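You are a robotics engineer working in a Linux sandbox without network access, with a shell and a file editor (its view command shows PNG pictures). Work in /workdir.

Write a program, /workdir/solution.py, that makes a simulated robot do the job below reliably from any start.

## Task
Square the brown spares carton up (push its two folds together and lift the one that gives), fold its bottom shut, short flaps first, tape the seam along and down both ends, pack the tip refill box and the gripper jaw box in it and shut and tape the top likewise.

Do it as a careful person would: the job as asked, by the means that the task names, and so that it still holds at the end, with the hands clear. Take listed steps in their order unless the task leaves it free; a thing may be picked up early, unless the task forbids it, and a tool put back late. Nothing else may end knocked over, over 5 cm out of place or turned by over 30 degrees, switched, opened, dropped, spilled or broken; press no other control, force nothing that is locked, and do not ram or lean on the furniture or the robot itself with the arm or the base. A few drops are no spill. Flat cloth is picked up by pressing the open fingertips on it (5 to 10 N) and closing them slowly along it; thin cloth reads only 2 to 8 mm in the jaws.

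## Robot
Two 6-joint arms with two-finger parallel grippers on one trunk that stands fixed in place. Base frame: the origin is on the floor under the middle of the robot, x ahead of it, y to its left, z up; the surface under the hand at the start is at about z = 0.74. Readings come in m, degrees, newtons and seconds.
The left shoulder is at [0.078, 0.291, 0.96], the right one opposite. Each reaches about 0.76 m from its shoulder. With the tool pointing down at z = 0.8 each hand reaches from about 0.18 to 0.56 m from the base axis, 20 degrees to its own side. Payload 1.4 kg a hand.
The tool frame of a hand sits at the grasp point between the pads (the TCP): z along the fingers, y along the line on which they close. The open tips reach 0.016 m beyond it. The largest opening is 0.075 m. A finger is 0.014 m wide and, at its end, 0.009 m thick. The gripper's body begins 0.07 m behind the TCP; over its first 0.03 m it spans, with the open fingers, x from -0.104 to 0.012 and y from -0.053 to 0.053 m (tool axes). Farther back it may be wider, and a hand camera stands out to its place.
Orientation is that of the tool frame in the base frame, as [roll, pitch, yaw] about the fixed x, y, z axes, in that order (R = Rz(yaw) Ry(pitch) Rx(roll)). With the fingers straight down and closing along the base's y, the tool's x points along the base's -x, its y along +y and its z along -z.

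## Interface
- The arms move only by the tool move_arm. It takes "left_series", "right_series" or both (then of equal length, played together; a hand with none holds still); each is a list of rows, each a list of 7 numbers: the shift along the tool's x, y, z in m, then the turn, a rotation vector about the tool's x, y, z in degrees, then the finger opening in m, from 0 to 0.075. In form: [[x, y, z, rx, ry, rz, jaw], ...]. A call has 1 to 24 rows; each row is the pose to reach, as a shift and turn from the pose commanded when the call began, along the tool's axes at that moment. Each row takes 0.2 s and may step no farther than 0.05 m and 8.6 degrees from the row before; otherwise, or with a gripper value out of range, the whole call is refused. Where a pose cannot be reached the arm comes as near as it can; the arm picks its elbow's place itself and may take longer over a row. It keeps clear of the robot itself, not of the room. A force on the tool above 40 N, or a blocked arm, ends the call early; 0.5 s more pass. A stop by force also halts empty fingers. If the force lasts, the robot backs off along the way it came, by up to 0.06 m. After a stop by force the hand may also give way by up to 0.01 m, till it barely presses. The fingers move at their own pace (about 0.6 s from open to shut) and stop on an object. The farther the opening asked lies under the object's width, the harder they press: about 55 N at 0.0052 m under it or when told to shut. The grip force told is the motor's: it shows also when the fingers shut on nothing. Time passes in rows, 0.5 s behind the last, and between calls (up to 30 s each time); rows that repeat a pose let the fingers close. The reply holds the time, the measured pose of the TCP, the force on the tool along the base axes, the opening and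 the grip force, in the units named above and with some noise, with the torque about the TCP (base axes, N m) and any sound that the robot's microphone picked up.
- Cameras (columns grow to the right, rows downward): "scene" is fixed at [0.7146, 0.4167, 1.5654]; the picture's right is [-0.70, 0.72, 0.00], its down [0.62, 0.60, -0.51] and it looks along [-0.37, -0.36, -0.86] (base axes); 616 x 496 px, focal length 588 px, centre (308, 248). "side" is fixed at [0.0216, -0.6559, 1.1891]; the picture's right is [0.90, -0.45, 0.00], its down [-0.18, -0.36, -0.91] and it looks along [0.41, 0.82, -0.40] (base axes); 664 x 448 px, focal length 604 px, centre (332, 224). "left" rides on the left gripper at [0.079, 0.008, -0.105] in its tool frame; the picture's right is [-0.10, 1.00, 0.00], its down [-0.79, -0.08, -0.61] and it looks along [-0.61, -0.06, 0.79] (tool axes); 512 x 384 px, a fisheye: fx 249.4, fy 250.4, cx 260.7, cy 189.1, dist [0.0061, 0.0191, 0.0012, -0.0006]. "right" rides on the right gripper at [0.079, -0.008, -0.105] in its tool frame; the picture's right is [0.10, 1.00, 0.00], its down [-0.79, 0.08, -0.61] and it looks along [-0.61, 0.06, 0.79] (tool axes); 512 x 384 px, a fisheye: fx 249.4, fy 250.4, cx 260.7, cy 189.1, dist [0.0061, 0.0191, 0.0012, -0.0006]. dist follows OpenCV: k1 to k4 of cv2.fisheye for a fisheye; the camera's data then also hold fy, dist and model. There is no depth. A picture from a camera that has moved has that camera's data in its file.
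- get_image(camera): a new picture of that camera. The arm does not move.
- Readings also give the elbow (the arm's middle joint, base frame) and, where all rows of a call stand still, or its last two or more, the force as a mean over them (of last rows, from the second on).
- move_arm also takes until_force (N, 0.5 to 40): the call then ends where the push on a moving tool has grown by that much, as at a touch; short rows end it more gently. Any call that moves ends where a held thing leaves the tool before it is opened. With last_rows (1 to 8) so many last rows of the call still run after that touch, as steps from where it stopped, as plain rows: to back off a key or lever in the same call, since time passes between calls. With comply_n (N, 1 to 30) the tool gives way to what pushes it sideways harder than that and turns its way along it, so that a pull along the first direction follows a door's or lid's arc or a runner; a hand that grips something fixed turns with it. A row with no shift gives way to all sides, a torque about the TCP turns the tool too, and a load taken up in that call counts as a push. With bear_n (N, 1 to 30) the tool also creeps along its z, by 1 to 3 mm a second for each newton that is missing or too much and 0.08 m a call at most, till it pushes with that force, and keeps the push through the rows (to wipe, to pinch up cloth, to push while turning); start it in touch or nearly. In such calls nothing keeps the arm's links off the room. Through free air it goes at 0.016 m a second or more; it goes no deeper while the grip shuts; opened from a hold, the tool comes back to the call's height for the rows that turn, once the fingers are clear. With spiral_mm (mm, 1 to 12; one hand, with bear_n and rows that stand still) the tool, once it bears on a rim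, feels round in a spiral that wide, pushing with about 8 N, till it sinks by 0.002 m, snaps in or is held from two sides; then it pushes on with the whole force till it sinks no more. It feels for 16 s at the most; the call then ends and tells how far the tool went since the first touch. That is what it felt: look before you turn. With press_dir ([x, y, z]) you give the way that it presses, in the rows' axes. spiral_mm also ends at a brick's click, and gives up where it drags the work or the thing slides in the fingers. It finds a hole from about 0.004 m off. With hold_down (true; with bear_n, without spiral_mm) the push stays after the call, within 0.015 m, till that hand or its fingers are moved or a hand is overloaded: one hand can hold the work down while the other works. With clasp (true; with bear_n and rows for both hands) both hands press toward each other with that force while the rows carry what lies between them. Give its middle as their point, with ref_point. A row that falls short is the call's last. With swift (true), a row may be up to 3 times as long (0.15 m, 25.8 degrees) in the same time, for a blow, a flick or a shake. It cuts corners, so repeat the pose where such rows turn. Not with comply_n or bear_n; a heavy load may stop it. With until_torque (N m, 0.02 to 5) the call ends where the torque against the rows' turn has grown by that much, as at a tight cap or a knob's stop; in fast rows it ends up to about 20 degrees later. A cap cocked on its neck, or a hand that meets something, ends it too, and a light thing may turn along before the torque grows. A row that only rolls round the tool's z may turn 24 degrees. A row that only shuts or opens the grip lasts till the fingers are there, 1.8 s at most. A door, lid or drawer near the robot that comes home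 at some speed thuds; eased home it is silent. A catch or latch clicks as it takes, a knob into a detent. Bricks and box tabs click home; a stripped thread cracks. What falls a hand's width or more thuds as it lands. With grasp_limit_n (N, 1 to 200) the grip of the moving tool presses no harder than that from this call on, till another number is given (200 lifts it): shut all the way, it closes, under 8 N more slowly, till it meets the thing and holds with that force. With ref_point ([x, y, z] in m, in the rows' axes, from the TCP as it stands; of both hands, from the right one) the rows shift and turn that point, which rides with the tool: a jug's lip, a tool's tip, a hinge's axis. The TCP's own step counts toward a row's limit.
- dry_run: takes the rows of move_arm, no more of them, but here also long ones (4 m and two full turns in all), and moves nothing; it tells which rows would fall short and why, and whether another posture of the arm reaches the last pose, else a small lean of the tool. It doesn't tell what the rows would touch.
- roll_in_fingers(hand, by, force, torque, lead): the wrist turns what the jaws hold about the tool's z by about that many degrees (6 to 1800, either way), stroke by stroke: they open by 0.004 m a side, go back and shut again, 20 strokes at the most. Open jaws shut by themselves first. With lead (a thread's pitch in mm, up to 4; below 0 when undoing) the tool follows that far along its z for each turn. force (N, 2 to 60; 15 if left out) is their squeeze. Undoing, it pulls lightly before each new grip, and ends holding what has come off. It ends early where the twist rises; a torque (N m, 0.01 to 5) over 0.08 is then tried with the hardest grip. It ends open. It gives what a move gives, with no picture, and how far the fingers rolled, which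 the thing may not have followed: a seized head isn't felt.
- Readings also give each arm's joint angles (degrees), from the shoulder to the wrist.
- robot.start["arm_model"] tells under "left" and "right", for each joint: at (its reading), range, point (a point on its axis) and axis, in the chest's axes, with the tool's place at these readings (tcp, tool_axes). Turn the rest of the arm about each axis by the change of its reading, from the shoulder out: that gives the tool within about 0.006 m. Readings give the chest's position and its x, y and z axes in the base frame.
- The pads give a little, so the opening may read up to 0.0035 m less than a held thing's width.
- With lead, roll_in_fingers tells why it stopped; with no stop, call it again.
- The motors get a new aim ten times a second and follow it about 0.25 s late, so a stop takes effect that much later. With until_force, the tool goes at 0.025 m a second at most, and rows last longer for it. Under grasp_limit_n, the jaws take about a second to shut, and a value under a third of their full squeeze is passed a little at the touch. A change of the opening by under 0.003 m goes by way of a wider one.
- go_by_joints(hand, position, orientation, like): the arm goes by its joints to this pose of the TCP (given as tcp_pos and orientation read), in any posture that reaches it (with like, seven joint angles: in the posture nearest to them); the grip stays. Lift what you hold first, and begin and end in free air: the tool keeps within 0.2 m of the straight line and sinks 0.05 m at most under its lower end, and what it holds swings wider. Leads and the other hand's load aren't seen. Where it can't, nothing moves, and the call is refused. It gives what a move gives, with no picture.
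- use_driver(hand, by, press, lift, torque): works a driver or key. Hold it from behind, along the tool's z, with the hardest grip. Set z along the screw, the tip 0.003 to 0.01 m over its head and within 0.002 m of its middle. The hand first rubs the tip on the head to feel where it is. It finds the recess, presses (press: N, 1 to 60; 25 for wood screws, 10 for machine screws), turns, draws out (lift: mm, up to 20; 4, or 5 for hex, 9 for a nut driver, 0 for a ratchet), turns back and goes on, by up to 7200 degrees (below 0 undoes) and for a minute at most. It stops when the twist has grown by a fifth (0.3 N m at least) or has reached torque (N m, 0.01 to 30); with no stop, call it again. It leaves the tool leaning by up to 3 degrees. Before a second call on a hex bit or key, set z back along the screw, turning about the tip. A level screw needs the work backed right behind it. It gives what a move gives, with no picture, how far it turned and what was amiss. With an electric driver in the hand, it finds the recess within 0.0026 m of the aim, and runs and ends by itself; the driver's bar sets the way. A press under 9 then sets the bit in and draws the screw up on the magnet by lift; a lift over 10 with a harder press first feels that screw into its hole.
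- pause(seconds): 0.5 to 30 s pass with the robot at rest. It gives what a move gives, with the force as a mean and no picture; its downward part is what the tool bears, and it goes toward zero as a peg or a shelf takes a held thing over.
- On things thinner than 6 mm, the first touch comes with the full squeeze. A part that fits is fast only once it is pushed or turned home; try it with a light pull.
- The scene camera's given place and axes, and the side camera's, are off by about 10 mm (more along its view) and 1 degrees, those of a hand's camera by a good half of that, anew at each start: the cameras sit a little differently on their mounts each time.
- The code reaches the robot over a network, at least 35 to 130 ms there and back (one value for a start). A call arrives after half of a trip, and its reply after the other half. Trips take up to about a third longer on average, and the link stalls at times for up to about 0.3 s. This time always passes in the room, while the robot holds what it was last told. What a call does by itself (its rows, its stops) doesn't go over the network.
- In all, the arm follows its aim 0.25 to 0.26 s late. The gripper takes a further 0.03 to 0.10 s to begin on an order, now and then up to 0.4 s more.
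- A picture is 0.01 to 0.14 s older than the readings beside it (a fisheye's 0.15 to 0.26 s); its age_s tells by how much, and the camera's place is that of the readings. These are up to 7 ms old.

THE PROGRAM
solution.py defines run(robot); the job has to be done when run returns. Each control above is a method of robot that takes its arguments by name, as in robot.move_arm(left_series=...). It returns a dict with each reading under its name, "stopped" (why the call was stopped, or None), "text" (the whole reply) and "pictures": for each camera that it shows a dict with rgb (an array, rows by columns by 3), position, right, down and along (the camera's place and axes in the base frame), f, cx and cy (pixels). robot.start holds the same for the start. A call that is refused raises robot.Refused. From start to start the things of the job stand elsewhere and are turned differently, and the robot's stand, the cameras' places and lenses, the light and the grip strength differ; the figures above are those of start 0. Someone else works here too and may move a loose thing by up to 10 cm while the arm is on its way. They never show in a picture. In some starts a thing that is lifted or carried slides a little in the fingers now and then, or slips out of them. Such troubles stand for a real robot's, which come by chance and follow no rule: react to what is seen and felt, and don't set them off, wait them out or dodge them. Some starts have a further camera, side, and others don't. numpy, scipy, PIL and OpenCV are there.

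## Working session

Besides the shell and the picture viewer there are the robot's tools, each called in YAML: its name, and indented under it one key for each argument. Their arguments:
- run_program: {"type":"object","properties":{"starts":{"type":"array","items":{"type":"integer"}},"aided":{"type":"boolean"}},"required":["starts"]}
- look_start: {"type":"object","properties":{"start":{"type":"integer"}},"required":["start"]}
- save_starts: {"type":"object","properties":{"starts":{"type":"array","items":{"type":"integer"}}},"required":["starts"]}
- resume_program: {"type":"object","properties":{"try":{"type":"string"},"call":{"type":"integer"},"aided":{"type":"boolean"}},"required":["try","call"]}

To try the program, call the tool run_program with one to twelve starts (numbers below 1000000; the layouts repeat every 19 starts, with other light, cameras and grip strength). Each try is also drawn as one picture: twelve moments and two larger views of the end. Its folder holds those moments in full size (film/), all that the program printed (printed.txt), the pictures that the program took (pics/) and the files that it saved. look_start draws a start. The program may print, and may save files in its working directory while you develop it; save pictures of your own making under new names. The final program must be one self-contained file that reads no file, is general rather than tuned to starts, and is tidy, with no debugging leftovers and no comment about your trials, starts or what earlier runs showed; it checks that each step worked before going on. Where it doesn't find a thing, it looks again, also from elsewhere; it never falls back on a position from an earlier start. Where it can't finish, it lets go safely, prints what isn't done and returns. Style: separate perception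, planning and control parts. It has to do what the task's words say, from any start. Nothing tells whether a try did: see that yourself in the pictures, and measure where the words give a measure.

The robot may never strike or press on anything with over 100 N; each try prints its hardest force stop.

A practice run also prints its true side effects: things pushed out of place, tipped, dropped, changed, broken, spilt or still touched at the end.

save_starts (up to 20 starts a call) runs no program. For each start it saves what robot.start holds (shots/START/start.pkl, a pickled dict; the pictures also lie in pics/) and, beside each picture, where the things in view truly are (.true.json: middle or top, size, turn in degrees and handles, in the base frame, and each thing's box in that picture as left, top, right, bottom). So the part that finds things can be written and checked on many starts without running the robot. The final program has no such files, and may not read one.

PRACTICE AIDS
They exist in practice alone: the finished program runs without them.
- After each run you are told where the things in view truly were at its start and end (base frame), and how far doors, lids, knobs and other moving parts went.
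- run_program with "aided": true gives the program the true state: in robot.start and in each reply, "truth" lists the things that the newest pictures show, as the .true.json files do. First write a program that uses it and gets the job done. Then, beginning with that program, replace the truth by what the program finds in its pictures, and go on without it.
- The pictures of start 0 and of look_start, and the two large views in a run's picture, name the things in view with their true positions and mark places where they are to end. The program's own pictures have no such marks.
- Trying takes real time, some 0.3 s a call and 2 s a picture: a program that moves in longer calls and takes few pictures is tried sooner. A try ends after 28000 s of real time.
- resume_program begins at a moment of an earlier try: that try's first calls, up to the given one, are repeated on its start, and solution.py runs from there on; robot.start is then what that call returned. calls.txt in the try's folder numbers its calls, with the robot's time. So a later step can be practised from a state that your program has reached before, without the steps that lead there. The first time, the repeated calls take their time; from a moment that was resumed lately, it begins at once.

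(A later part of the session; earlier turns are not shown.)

run_program:
  starts: [3,5,6,8]
  aided: true

```text
start 3: the program ran to its end; ended at 325 s after 203 calls; force stops 1, the hardest at 45 N; side effects: spares gun was pushed out of place; picture: runs/062_start3/film.png
truly, at the start (base frame, m): brown spares carton middle [0.419, 0.138, 0.742], turned -124.0 degrees; tip refill box middle [0.438, 0.363, 0.761], turned 97.0 degrees; brown spares carton inside top [0.383, 0.163, 0.813], turned -124.0 degrees; gripper jaw box middle [0.518, -0.272, 0.758], turned 24.0 degrees; blue tape gun middle [0.33, -0.279, 0.769], turned -82.0 degrees; brown spares carton right top flap middle [0.389, -0.053, 0.744], turned to -0.0 degrees (shut 90.0, open 0.0); brown spares carton back top flap middle [0.412, -0.027, 0.751], turned to 0.0 degrees (shut 90.0, open 0.0); brown spares carton left bottom flap middle [0.371, 0.213, 0.748], turned to 0.0 degrees (shut 90.0, open 0.0); brown spares carton right wall middle [0.32, -0.007, 0.744], turned to 2.0 degrees (shut 90.0, open 0.0)
truly, at the end (base frame, m): tip refill box middle [0.442, 0.399, 0.761], turned 99.0 degrees; brown spares carton inside top [0.383, 0.163, 0.813], turned -124.0 degrees; gripper jaw box middle [0.625, -0.346, 0.758], turned 23.0 degrees; blue tape gun middle [0.373, -0.307, 0.769], turned -88.0 degrees; brown spares carton left bottom flap middle [0.371, 0.213, 0.748], turned to 0.0 degrees (shut 90.0, open 0.0); brown spares carton front bottom flap middle [0.348, 0.186, 0.742], turned to 0.0 degrees (shut 90.0, open 0.0); brown spares carton left wall middle [0.439, 0.167, 0.748], turned to 2.0 degrees (shut 90.0, open 0.0); brown spares carton back bottom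 flap middle [0.269, 0.071, 0.751], turned to 0.0 degrees (shut 90.0, open 0.0); brown spares carton right top flap middle [0.389, -0.053, 0.744], turned to -0.0 degrees (shut 90.0, open 0.0); brown spares carton back top flap middle [0.412, -0.027, 0.751], turned to 0.0 degrees (shut 90.0, open 0.0); brown spares carton left top flap middle [0.507, 0.12, 0.748], turned to 0.0 degrees (shut 90.0, open 0.0); brown spares carton back wall middle [0.34, 0.022, 0.751], turned to 178.0 degrees (shut 90.0, open 0.0); brown spares carton right wall middle [0.32, -0.007, 0.744], turned to 2.0 degrees (shut 90.0, open 0.0); brown spares carton front top flap middle [0.491, 0.089, 0.742], turned to 0.0 degrees (shut 90.0, open 0.0)
truly, parts that move: brown spares carton right top flap turns from 90 (shut) to 0 (open) degrees: -0 at the start, -0 to -0 on the way, -0 at the end; brown spares carton back top flap turns from 90 (shut) to 0 (open) degrees: 0 at the start, 0 to 0 on the way, 0 at the end; brown spares carton left bottom flap turns from 90 (shut) to 0 (open) degrees: 0 at the start, 0 to 0 on the way, 0 at the end; brown spares carton right wall turns from 90 (shut) to 0 (open) degrees: 2 at the start, 2 to 2 on the way, 2 at the end; brown spares carton front bottom flap turns from 90 (shut) to 0 (open) degrees: 0 at the start, 0 to 0 on the way, 0 at the end; brown spares carton left wall turns from 90 (shut) to 0 (open) degrees: 2 at the start, 2 to 2 on the way, 2 at the end; brown spares carton back bottom flap turns from 90 (shut) to 0 (open) degrees: 0 at the start, 0 to 0 on the way, 0 at the end; brown spares carton left top flap turns from 90 (shut) to 0 (open) degrees: 0 at the start, 0 to 0 on the way, 0 at the end
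[93] INTERRUPTED pick:139<shift:186 the grasp of the gripper jaw box failed
[135] INTERRUPTED pick:136<shift:186 stopped in row 2 (right hand): the force on the tool passed its limit at 45 N (the readings are from after the
[153] INTERRUPTED pick:136<shift:186 stopped in row 1 (right hand): the arm was blocked (hand on something outside); the commanded pose is now the 
[171] INTERRUPTED pick:136<shift:186 stopped in row 3 (right hand): the arm was blocked (hand on something outside); the commanded pose is now the 
[178] INTERRUPTED view:51<find:61 a pose was out of reach
[199] INTERRUPTED pick:136<shift:186 a pose was out of reach
Gave up: a pose was out of reach. Not done: square the carton up; stand it on its top; fold its bottom shut and tape it; turn the carton over; pack the tip refill box; push it to one side; pack the gripper jaw box; fold the top shut and tape it; take the hands away.
[203] END 325s cpu 73

start 5: the program ran to its end; ended at 1810 s after 1071 calls; force stops 0; side effects: none; picture: runs/062_start5/film.png
truly, at the start (base frame, m): brown spares carton middle [0.302, 0.032, 0.742], turned -68.0 degrees; tip refill box middle [0.41, 0.257, 0.761], turned -146.0 degrees; brown spares carton inside top [0.26, 0.015, 0.813], turned -68.0 degrees; gripper jaw box middle [0.416, -0.334, 0.758], turned -77.0 degrees; brown spares carton back bottom flap middle [0.273, -0.13, 0.751], turned to 0.0 degrees (shut 90.0, open 0.0); brown spares carton right bottom flap middle [0.29, -0.161, 0.744], turned to -0.0 degrees (shut 90.0, open 0.0); brown spares carton back wall middle [0.354, -0.098, 0.751], turned to 178.0 degrees (shut 90.0, open 0.0); brown spares carton right wall middle [0.367, -0.131, 0.744], turned to 2.0 degrees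 (shut 90.0, open 0.0); brown spares carton back top flap middle [0.434, -0.066, 0.751], turned to 0.0 degrees (shut 90.0, open 0.0); brown spares carton right top flap middle [0.443, -0.1, 0.744], turned to -0.0 degrees (shut 90.0, open 0.0); brown spares carton front bottom flap middle [0.222, 0.0, 0.742], turned to 0.0 degrees (shut 90.0, open 0.0); brown spares carton left bottom flap middle [0.212, 0.034, 0.748], turned to 0.0 degrees (shut 90.0, open 0.0); brown spares carton left wall middle [0.289, 0.064, 0.748], turned to 2.0 degrees (shut 90.0, open 0.0); brown spares carton front top flap middle [0.382, 0.064, 0.742], turned to 0.0 degrees (shut 90.0, open 0.0); plunger middle [0.46, 0.816, 0.778], turned -90.0 degrees; brown spares carton left top flap middle [0.365, 0.095, 0.748], turned to 0.0 degrees (shut 90.0, open 0.0)
truly, at the end (base frame, m): brown spares carton middle [0.467, 0.028, 0.792], turned -32.0 degrees; tip refill box middle [0.388, -0.059, 0.768], turned 148.0 degrees; brown spares carton inside top [0.428, -0.033, 0.748], turned -32.0 degrees; gripper jaw box middle [0.43, -0.003, 0.765], turned 146.0 degrees; brown spares carton right top flap middle [0.49, -0.072, 0.836], turned to 95.4 degrees (shut 90.0, open 0.0); brown spares carton left top flap middle [0.37, 0.005, 0.839], turned to 90.0 degrees (shut 90.0, open 0.0); brown spares carton right wall middle [0.52, -0.091, 0.792], turned to 88.4 degrees (shut 90.0, open 0.0); brown spares carton back top flap middle [0.412, -0.065, 0.843], turned to 89.8 degrees (shut 90.0, open 0.0); brown spares carton left wall middle [0.339, 0.023, 0.792], turned to 88.4 degrees (shut 90.0, open 0.0); brown spares carton back wall middle [0.393, -0.096, 0.792], turned to 91.6 degrees (shut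 90.0, open 0.0); brown spares carton front top flap middle [0.448, -0.002, 0.843], turned to 90.3 degrees (shut 90.0, open 0.0); leaflet middle [0.68, -0.095, 0.873], turned -82.0 degrees; brown spares carton left bottom flap middle [0.37, 0.005, 0.745], turned to 89.7 degrees (shut 90.0, open 0.0); brown spares carton back bottom flap middle [0.412, -0.065, 0.742], turned to 90.0 degrees (shut 90.0, open 0.0); brown spares carton front bottom flap middle [0.448, -0.002, 0.742], turned to 90.0 degrees (shut 90.0, open 0.0); blue tape gun middle [0.285, -0.438, 0.769], turned -84.0 degrees
truly, parts that move: brown spares carton back bottom flap turns from 90 (shut) to 0 (open) degrees: 0 at the start, -1.1 to 90.5 on the way, 90 at the end; brown spares carton right bottom flap turns from 90 (shut) to 0 (open) degrees: -0 at the start, -0 to 159.7 on the way, 89.7 at the end; brown spares carton back wall turns from 90 (shut) to 0 (open) degrees: 178 at the start, 45 to 178 on the way, 91.6 at the end; brown spares carton right wall turns from 90 (shut) to 0 (open) degrees: 2 at the start, 2 to 135 on the way, 88.4 at the end; brown spares carton back top flap turns from 90 (shut) to 0 (open) degrees: 0 at the start, -0.5 to 90.3 on the way, 89.8 at the end; brown spares carton right top flap turns from 90 (shut) to 0 (open) degrees: -0 at the start, -39.4 to 160.5 on the way, 95.4 at the end; brown spares carton front bottom flap turns from 90 (shut) to 0 (open) degrees: 0 at the start, 0 to 90.5 on the way, 90 at the end; brown spares carton left bottom flap turns from 90 (shut) to 0 (open) degrees: 0 at the start, 0 to 160 on the way, 89.7 at the end
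[322] tape [  0. 100.  30.]
[327] tape [  0. 100.  30.]
[332] tape [  0. 100. 100.]
[332] INTERRUPTED check_tape:602<close_end:464 the tape did not take everywhere
[395] tape [100. 100.  40.]
[401] tape [100. 100.  30.]
[406] tape [100. 100.  50.]
[406] INTERRUPTED check_tape:602<close_end:464 the tape did not take everywhere
[468] tape [100. 100.  30.]
[473] tape [100. 100.  30.]
[478] tape [100. 100.  50.]
[478] INTERRUPTED check_tape:602<close_end:464 the tape did not take everywhere
[541] tape [100. 100.  40.]
[546] tape [100. 100.  40.]
[552] tape [100. 100.  70.]
[552] INTERRUPTED check_tape:602<close_end:464 the tape did not take everywhere
[616] tape [100. 100.  40.]
[621] tape [100. 100.  40.]
[626] tape [100. 100.  60.]
[626] INTERRUPTED check_tape:602<close_end:464 the tape did not take everywhere
[688] tape [ nan 100.  nan]
[693] tape [100. 100.  nan]
[698] tape [100. 100.  nan]
[833] INTERRUPTED pack:656 stopped in row 1 (left hand): the held thing left the tool; the commanded pose is now the measured one
[845] INTERRUPTED pack:648 a pose was out of reach
[1061] tape [100. 100.   0.]
[1066] tape [100. 100.  30.]
[1071] tape [100. 100.  30.]
[1071] INTERRUPTED check_tape:602<close_end:464 the tape did not take everywhere
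[1071] END 1810s cpu 256

start 6: the program ran to its end; ended at 819 s after 468 calls; force stops 0; side effects: none; picture: runs/062_start6/film.png
truly, at the start (base frame, m): brown spares carton middle [0.315, 0.13, 0.742], turned -102.0 degrees; tip refill box middle [0.46, 0.464, 0.761], turned -58.0 degrees; brown spares carton inside top [0.272, 0.139, 0.813], turned -102.0 degrees; gripper jaw box middle [0.447, -0.165, 0.758], turned 159.0 degrees; blue tape gun middle [0.28, -0.279, 0.769], turned -82.0 degrees; brown spares carton right top flap middle [0.361, -0.058, 0.744], turned to -0.0 degrees (shut 90.0, open 0.0); brown spares carton right wall middle [0.28, -0.041, 0.744], turned to 2.0 degrees (shut 90.0, open 0.0); brown spares carton back top flap middle [0.372, -0.024, 0.751], turned to 0.0 degrees (shut 90.0, open 0.0); brown spares carton back wall middle [0.287, -0.007, 0.751], turned to 178.0 degrees (shut 90.0, open 0.0); brown spares carton right bottom flap middle [0.199, -0.024, 0.744], turned to -0.0 degrees (shut 90.0, open 0.0); brown spares carton left bottom flap middle [0.242, 0.181, 0.748], turned to 0.0 degrees (shut 90.0, open 0.0); brown spares carton back bottom flap middle [0.202, 0.011, 0.751], turned to 0.0 degrees (shut 90.0, open 0.0)
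truly, at the end (base frame, m): brown spares carton middle [0.306, 0.062, 0.742], turned -68.0 degrees; tip refill box middle [0.46, 0.464, 0.761], turned -58.0 degrees; brown spares carton inside top [0.264, 0.046, 0.813], turned -68.0 degrees; gripper jaw box middle [0.461, -0.346, 0.758], turned 159.0 degrees; brown spares carton left top flap middle [0.349, 0.175, 0.812], turned to 1.3 degrees (shut 90.0, open 0.0); brown spares carton left wall middle [0.272, 0.146, 0.812], turned to 75.9 degrees (shut 90.0, open 0.0); brown spares carton right bottom flap middle [0.275, -0.083, 0.811], turned to 0.0 degrees (shut 90.0, open 0.0); blue tape gun middle [0.285, -0.441, 0.769], turned -82.0 degrees; brown spares carton left bottom flap middle [0.196, 0.114, 0.812], turned to 1.4 degrees (shut 90.0, open 0.0); brown spares carton back top flap middle [0.398, 0.063, 0.88], turned to 1.4 degrees (shut 90.0, open 0.0); brown spares carton back wall middle [0.318, 0.031, 0.881], turned to 104.1 degrees (shut 90.0, open 0.0); brown spares carton right wall middle [0.351, -0.053, 0.811], turned to 75.9 degrees (shut 90.0, open 0.0); brown spares carton back bottom flap middle [0.238, -0.001, 0.881], turned to 0.0 degrees (shut 90.0, open 0.0); brown spares carton front top flap middle [0.386, 0.094, 0.742], turned to 1.2 degrees (shut 90.0, open 0.0); brown spares carton right top flap middle [0.428, -0.022, 0.811], turned to -0.0 degrees (shut 90.0, open 0.0); brown spares carton front bottom flap middle [0.225, 0.03, 0.742], turned to 1.0 degrees (shut 90.0, open 0.0)
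truly, parts that move: brown spares carton right top flap turns from 90 (shut) to 0 (open) degrees: -0 at the start, -0 to -0 on the way, -0 at the end; brown spares carton right wall turns from 90 (shut) to 0 (open) degrees: 2 at the start, 2 to 135 on the way, 75.9 at the end; brown spares carton back top flap turns from 90 (shut) to 0 (open) degrees: 0 at the start, 0 to 4.5 on the way, 1.4 at the end; brown spares carton back wall turns from 90 (shut) to 0 (open) degrees: 178 at the start, 45 to 178 on the way, 104.1 at the end; brown spares carton right bottom flap turns from 90 (shut) to 0 (open) degrees: -0 at the start, -0 to -0 on the way, 0 at the end; brown spares carton left bottom flap turns from 90 (shut) to 0 (open) degrees: 0 at the start, 0 to 3.2 on the way, 1.4 at the end; brown spares carton back bottom flap turns from 90 (shut) to 0 (open) degrees: 0 at the start, 0 to 0 on the way, 0 at the end; brown spares carton left wall turns from 90 (shut) to 0 (open) degrees: 2 at the start, 2 to 135 on the way, 75.9 at the end
[272] INTERRUPTED roll:383<stand:374 a pose was out of reach
[298] INTERRUPTED roll:383<stand:374 a pose was out of reach
[324] INTERRUPTED roll:383<stand:374 a pose was out of reach
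[416] INTERRUPTED roll:385<stand:374 a pose was out of reach
[442] INTERRUPTED roll:383<stand:374 a pose was out of reach
[462] INTERRUPTED approach:254<roll:380 a pose was out of reach
Gave up: a pose was out of reach. Not done: stand it on its top; fold its bottom shut and tape it; turn the carton over; pack the tip refill box; push it to one side; pack the gripper jaw box; fold the top shut and tape it; take the hands away.
[468] END 819s cpu 149

start 8: the program ran to its end; ended at 810 s after 497 calls; force stops 0; side effects: none; picture: runs/062_start8/film.png
truly, at the start (base frame, m): brown spares carton middle [0.428, -0.026, 0.742], turned -57.0 degrees; tip refill box middle [0.516, 0.189, 0.761], turned -163.0 degrees; brown spares carton inside top [0.39, -0.05, 0.813], turned -57.0 degrees; gripper jaw box middle [0.71, -0.278, 0.758], turned -119.0 degrees; blue tape gun middle [0.38, -0.429, 0.769], turned -82.0 degrees; plunger middle [0.56, 0.816, 0.778], turned -90.0 degrees; brown spares carton right bottom flap middle [0.452, -0.218, 0.744], turned to -0.0 degrees (shut 90.0, open 0.0); drive bar middle [0.385, 0.875, 0.761], turned -90.0 degrees; brown spares carton back bottom flap middle [0.43, -0.191, 0.751], turned to 0.0 degrees (shut 90.0, open 0.0); plate rest middle [0.42, 0.875, 0.748], turned -90.0 degrees; clamp plate middle [0.455, 0.875, 0.759], turned -90.0 degrees
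truly, at the end (base frame, m): brown spares carton middle [0.388, -0.081, 0.861], turned -30.0 degrees; tip refill box middle [0.496, 0.367, 0.761], turned -158.0 degrees; brown spares carton inside top [0.424, -0.02, 0.906], turned -30.0 degrees; gripper jaw box middle [0.71, -0.278, 0.758], turned -119.0 degrees; brown spares carton front bottom flap middle [0.406, -0.051, 0.912], turned to 90.4 degrees (shut 90.0, open 0.0); brown spares carton left wall middle [0.335, 0.033, 0.861], turned to 87.3 degrees (shut 90.0, open 0.0); brown spares carton left bottom flap middle [0.365, 0.014, 0.905], turned to 94.9 degrees (shut 90.0, open 0.0); brown spares carton right bottom flap middle [0.489, -0.056, 0.905], turned to 94.8 degrees (shut 90.0, open 0.0); brown spares carton front top flap middle [0.388, -0.081, 0.775], turned to 0.1 degrees (shut 90.0, open 0.0); brown spares carton back bottom flap middle [0.448, 0.008, 0.912], turned to 90.5 degrees (shut 90.0, open 0.0); brown spares carton right wall middle [0.519, -0.075, 0.861], turned to 87.3 degrees (shut 90.0, open 0.0); brown spares carton back wall middle [0.466, 0.039, 0.861], turned to 92.7 degrees (shut 90.0, open 0.0); brown spares carton left top flap middle [0.335, 0.033, 0.779], turned to 0.0 degrees (shut 90.0, open 0.0); blue tape gun middle [0.58, -0.298, 0.769], turned -126.0 degrees; brown spares carton right top flap middle [0.519, -0.076, 0.779], turned to -0.0 degrees (shut 90.0, open 0.0); brown spares carton back top flap middle [0.466, 0.038, 0.775], turned to 1.2 degrees (shut 90.0, open 0.0)
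truly, parts that move: brown spares carton right bottom flap turns from 90 (shut) to 0 (open) degrees: -0 at the start, -0 to 160.1 on the way, 94.8 at the end; brown spares carton back bottom flap turns from 90 (shut) to 0 (open) degrees: 0 at the start, -0.8 to 90.5 on the way, 90.5 at the end; brown spares carton left wall turns from 90 (shut) to 0 (open) degrees: 2 at the start, 2 to 135 on the way, 87.3 at the end; brown spares carton left bottom flap turns from 90 (shut) to 0 (open) degrees: 0 at the start, 0 to 160.2 on the way, 94.9 at the end; brown spares carton front bottom flap turns from 90 (shut) to 0 (open) degrees: 0 at the start, -2 to 90.5 on the way, 90.4 at the end; brown spares carton left top flap turns from 90 (shut) to 0 (open) degrees: 0 at the start, 0 to 0 on the way, 0 at the end; brown spares carton front top flap turns from 90 (shut) to 0 (open) degrees: 0 at the start, -0.9 to 4.1 on the way, 0.1 at the end; brown spares carton back wall turns from 90 (shut) to 0 (open) degrees: 178 at the start, 45 to 178 on the way, 92.7 at the end
[71] INTERRUPTED confirm:77<pick:133 the tip refill box has moved
[353] tape [100.  95.   0.]
[358] tape [100. 100.   0.]
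[363] tape [100. 100.   0.]
[363] INTERRUPTED check_tape:602<close_end:464 the tape did not take everywhere
[428] tape [100.  95.   0.]
[433] tape [100. 100.   0.]
[438] tape [100. 100.   0.]
[438] INTERRUPTED check_tape:602<close_end:464 the tape did not take everywhere
[450] INTERRUPTED tape:546<close_end:461 stopped in row 15 (right hand): the held thing left the tool; the commanded pose is now the measured one
[463] INTERRUPTED pick:132<tape:545 a pose was out of reach
[474] INTERRUPTED pick:136<tape:545 a pose was out of reach
[491] INTERRUPTED pick:136<tape:545 a pose was out of reach
Gave up: a pose was out of reach. Not done: fold its bottom shut and tape it; turn the carton over; pack the tip refill box; push it to one side; pack the gripper jaw box; fold the top shut and tape it; take the hands away.
[497] END 810s cpu 122
```

```bash
cd /workdir; ls; wc -l s/*; cat build.sh; cat lg.sh; nproc
```

```text
build.sh
cal.py
cal2.py
dev.py
exp1.py
exp10.py
exp11.py
exp12.py
exp13.py
exp14.py
exp15.py
exp16.py
exp17.py
exp18.py
exp19.py
exp2.py
exp20.py
exp21.py
exp22.py
exp23.py
exp24.py
exp25.py
exp26.py
exp27.py
exp28.py
exp29.py
exp2_sq.py
exp3.py
exp30.py
exp4.py
exp5.py
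exp6.py
exp7.py
exp8.py
exp9.py
exp9_pop.py
fitf.py
fitk.py
lg.py
lg.sh
mk.sh
mock.py
pics
runs
s
sh.py
shots
solution.py
src
start0
sub.py
t
tmp
util.py
   109 s/a_geometry.py
   307 s/b_models.py
   476 s/c_perception.py
   372 s/d_planning.py
   209 s/e_control.py
   710 s/f_job.py
  2183 total
#!/bin/bash
# ./build.sh [dev files...] -> solution.py
cd /workdir; cat s/[a-z]_*.py "$@" > solution.py
if [ -n "$1" ]; then echo "JOB0 = $(cat s/[a-e]_*.py | wc -l)" >> solution.py; fi
#!/bin/bash
# lg.sh RUNGLOB [FROM TO]  : looks and events; with a range of calls also the moves
for d in /workdir/runs/$1*; do echo "== $(basename $d)"; if [ -n "$2" ]; then awk -v a=$2 -v b=${3:-99999} '{n=substr($1,2)+0; if(n>=a&&n<=b)print}' $d/log.txt; else grep -v '^\[[0-9]*\]   ' $d/log.txt; fi; done | sed 's/\[ */[/g; s/  */ /g' | cut -c1-${W:-210}
2
```

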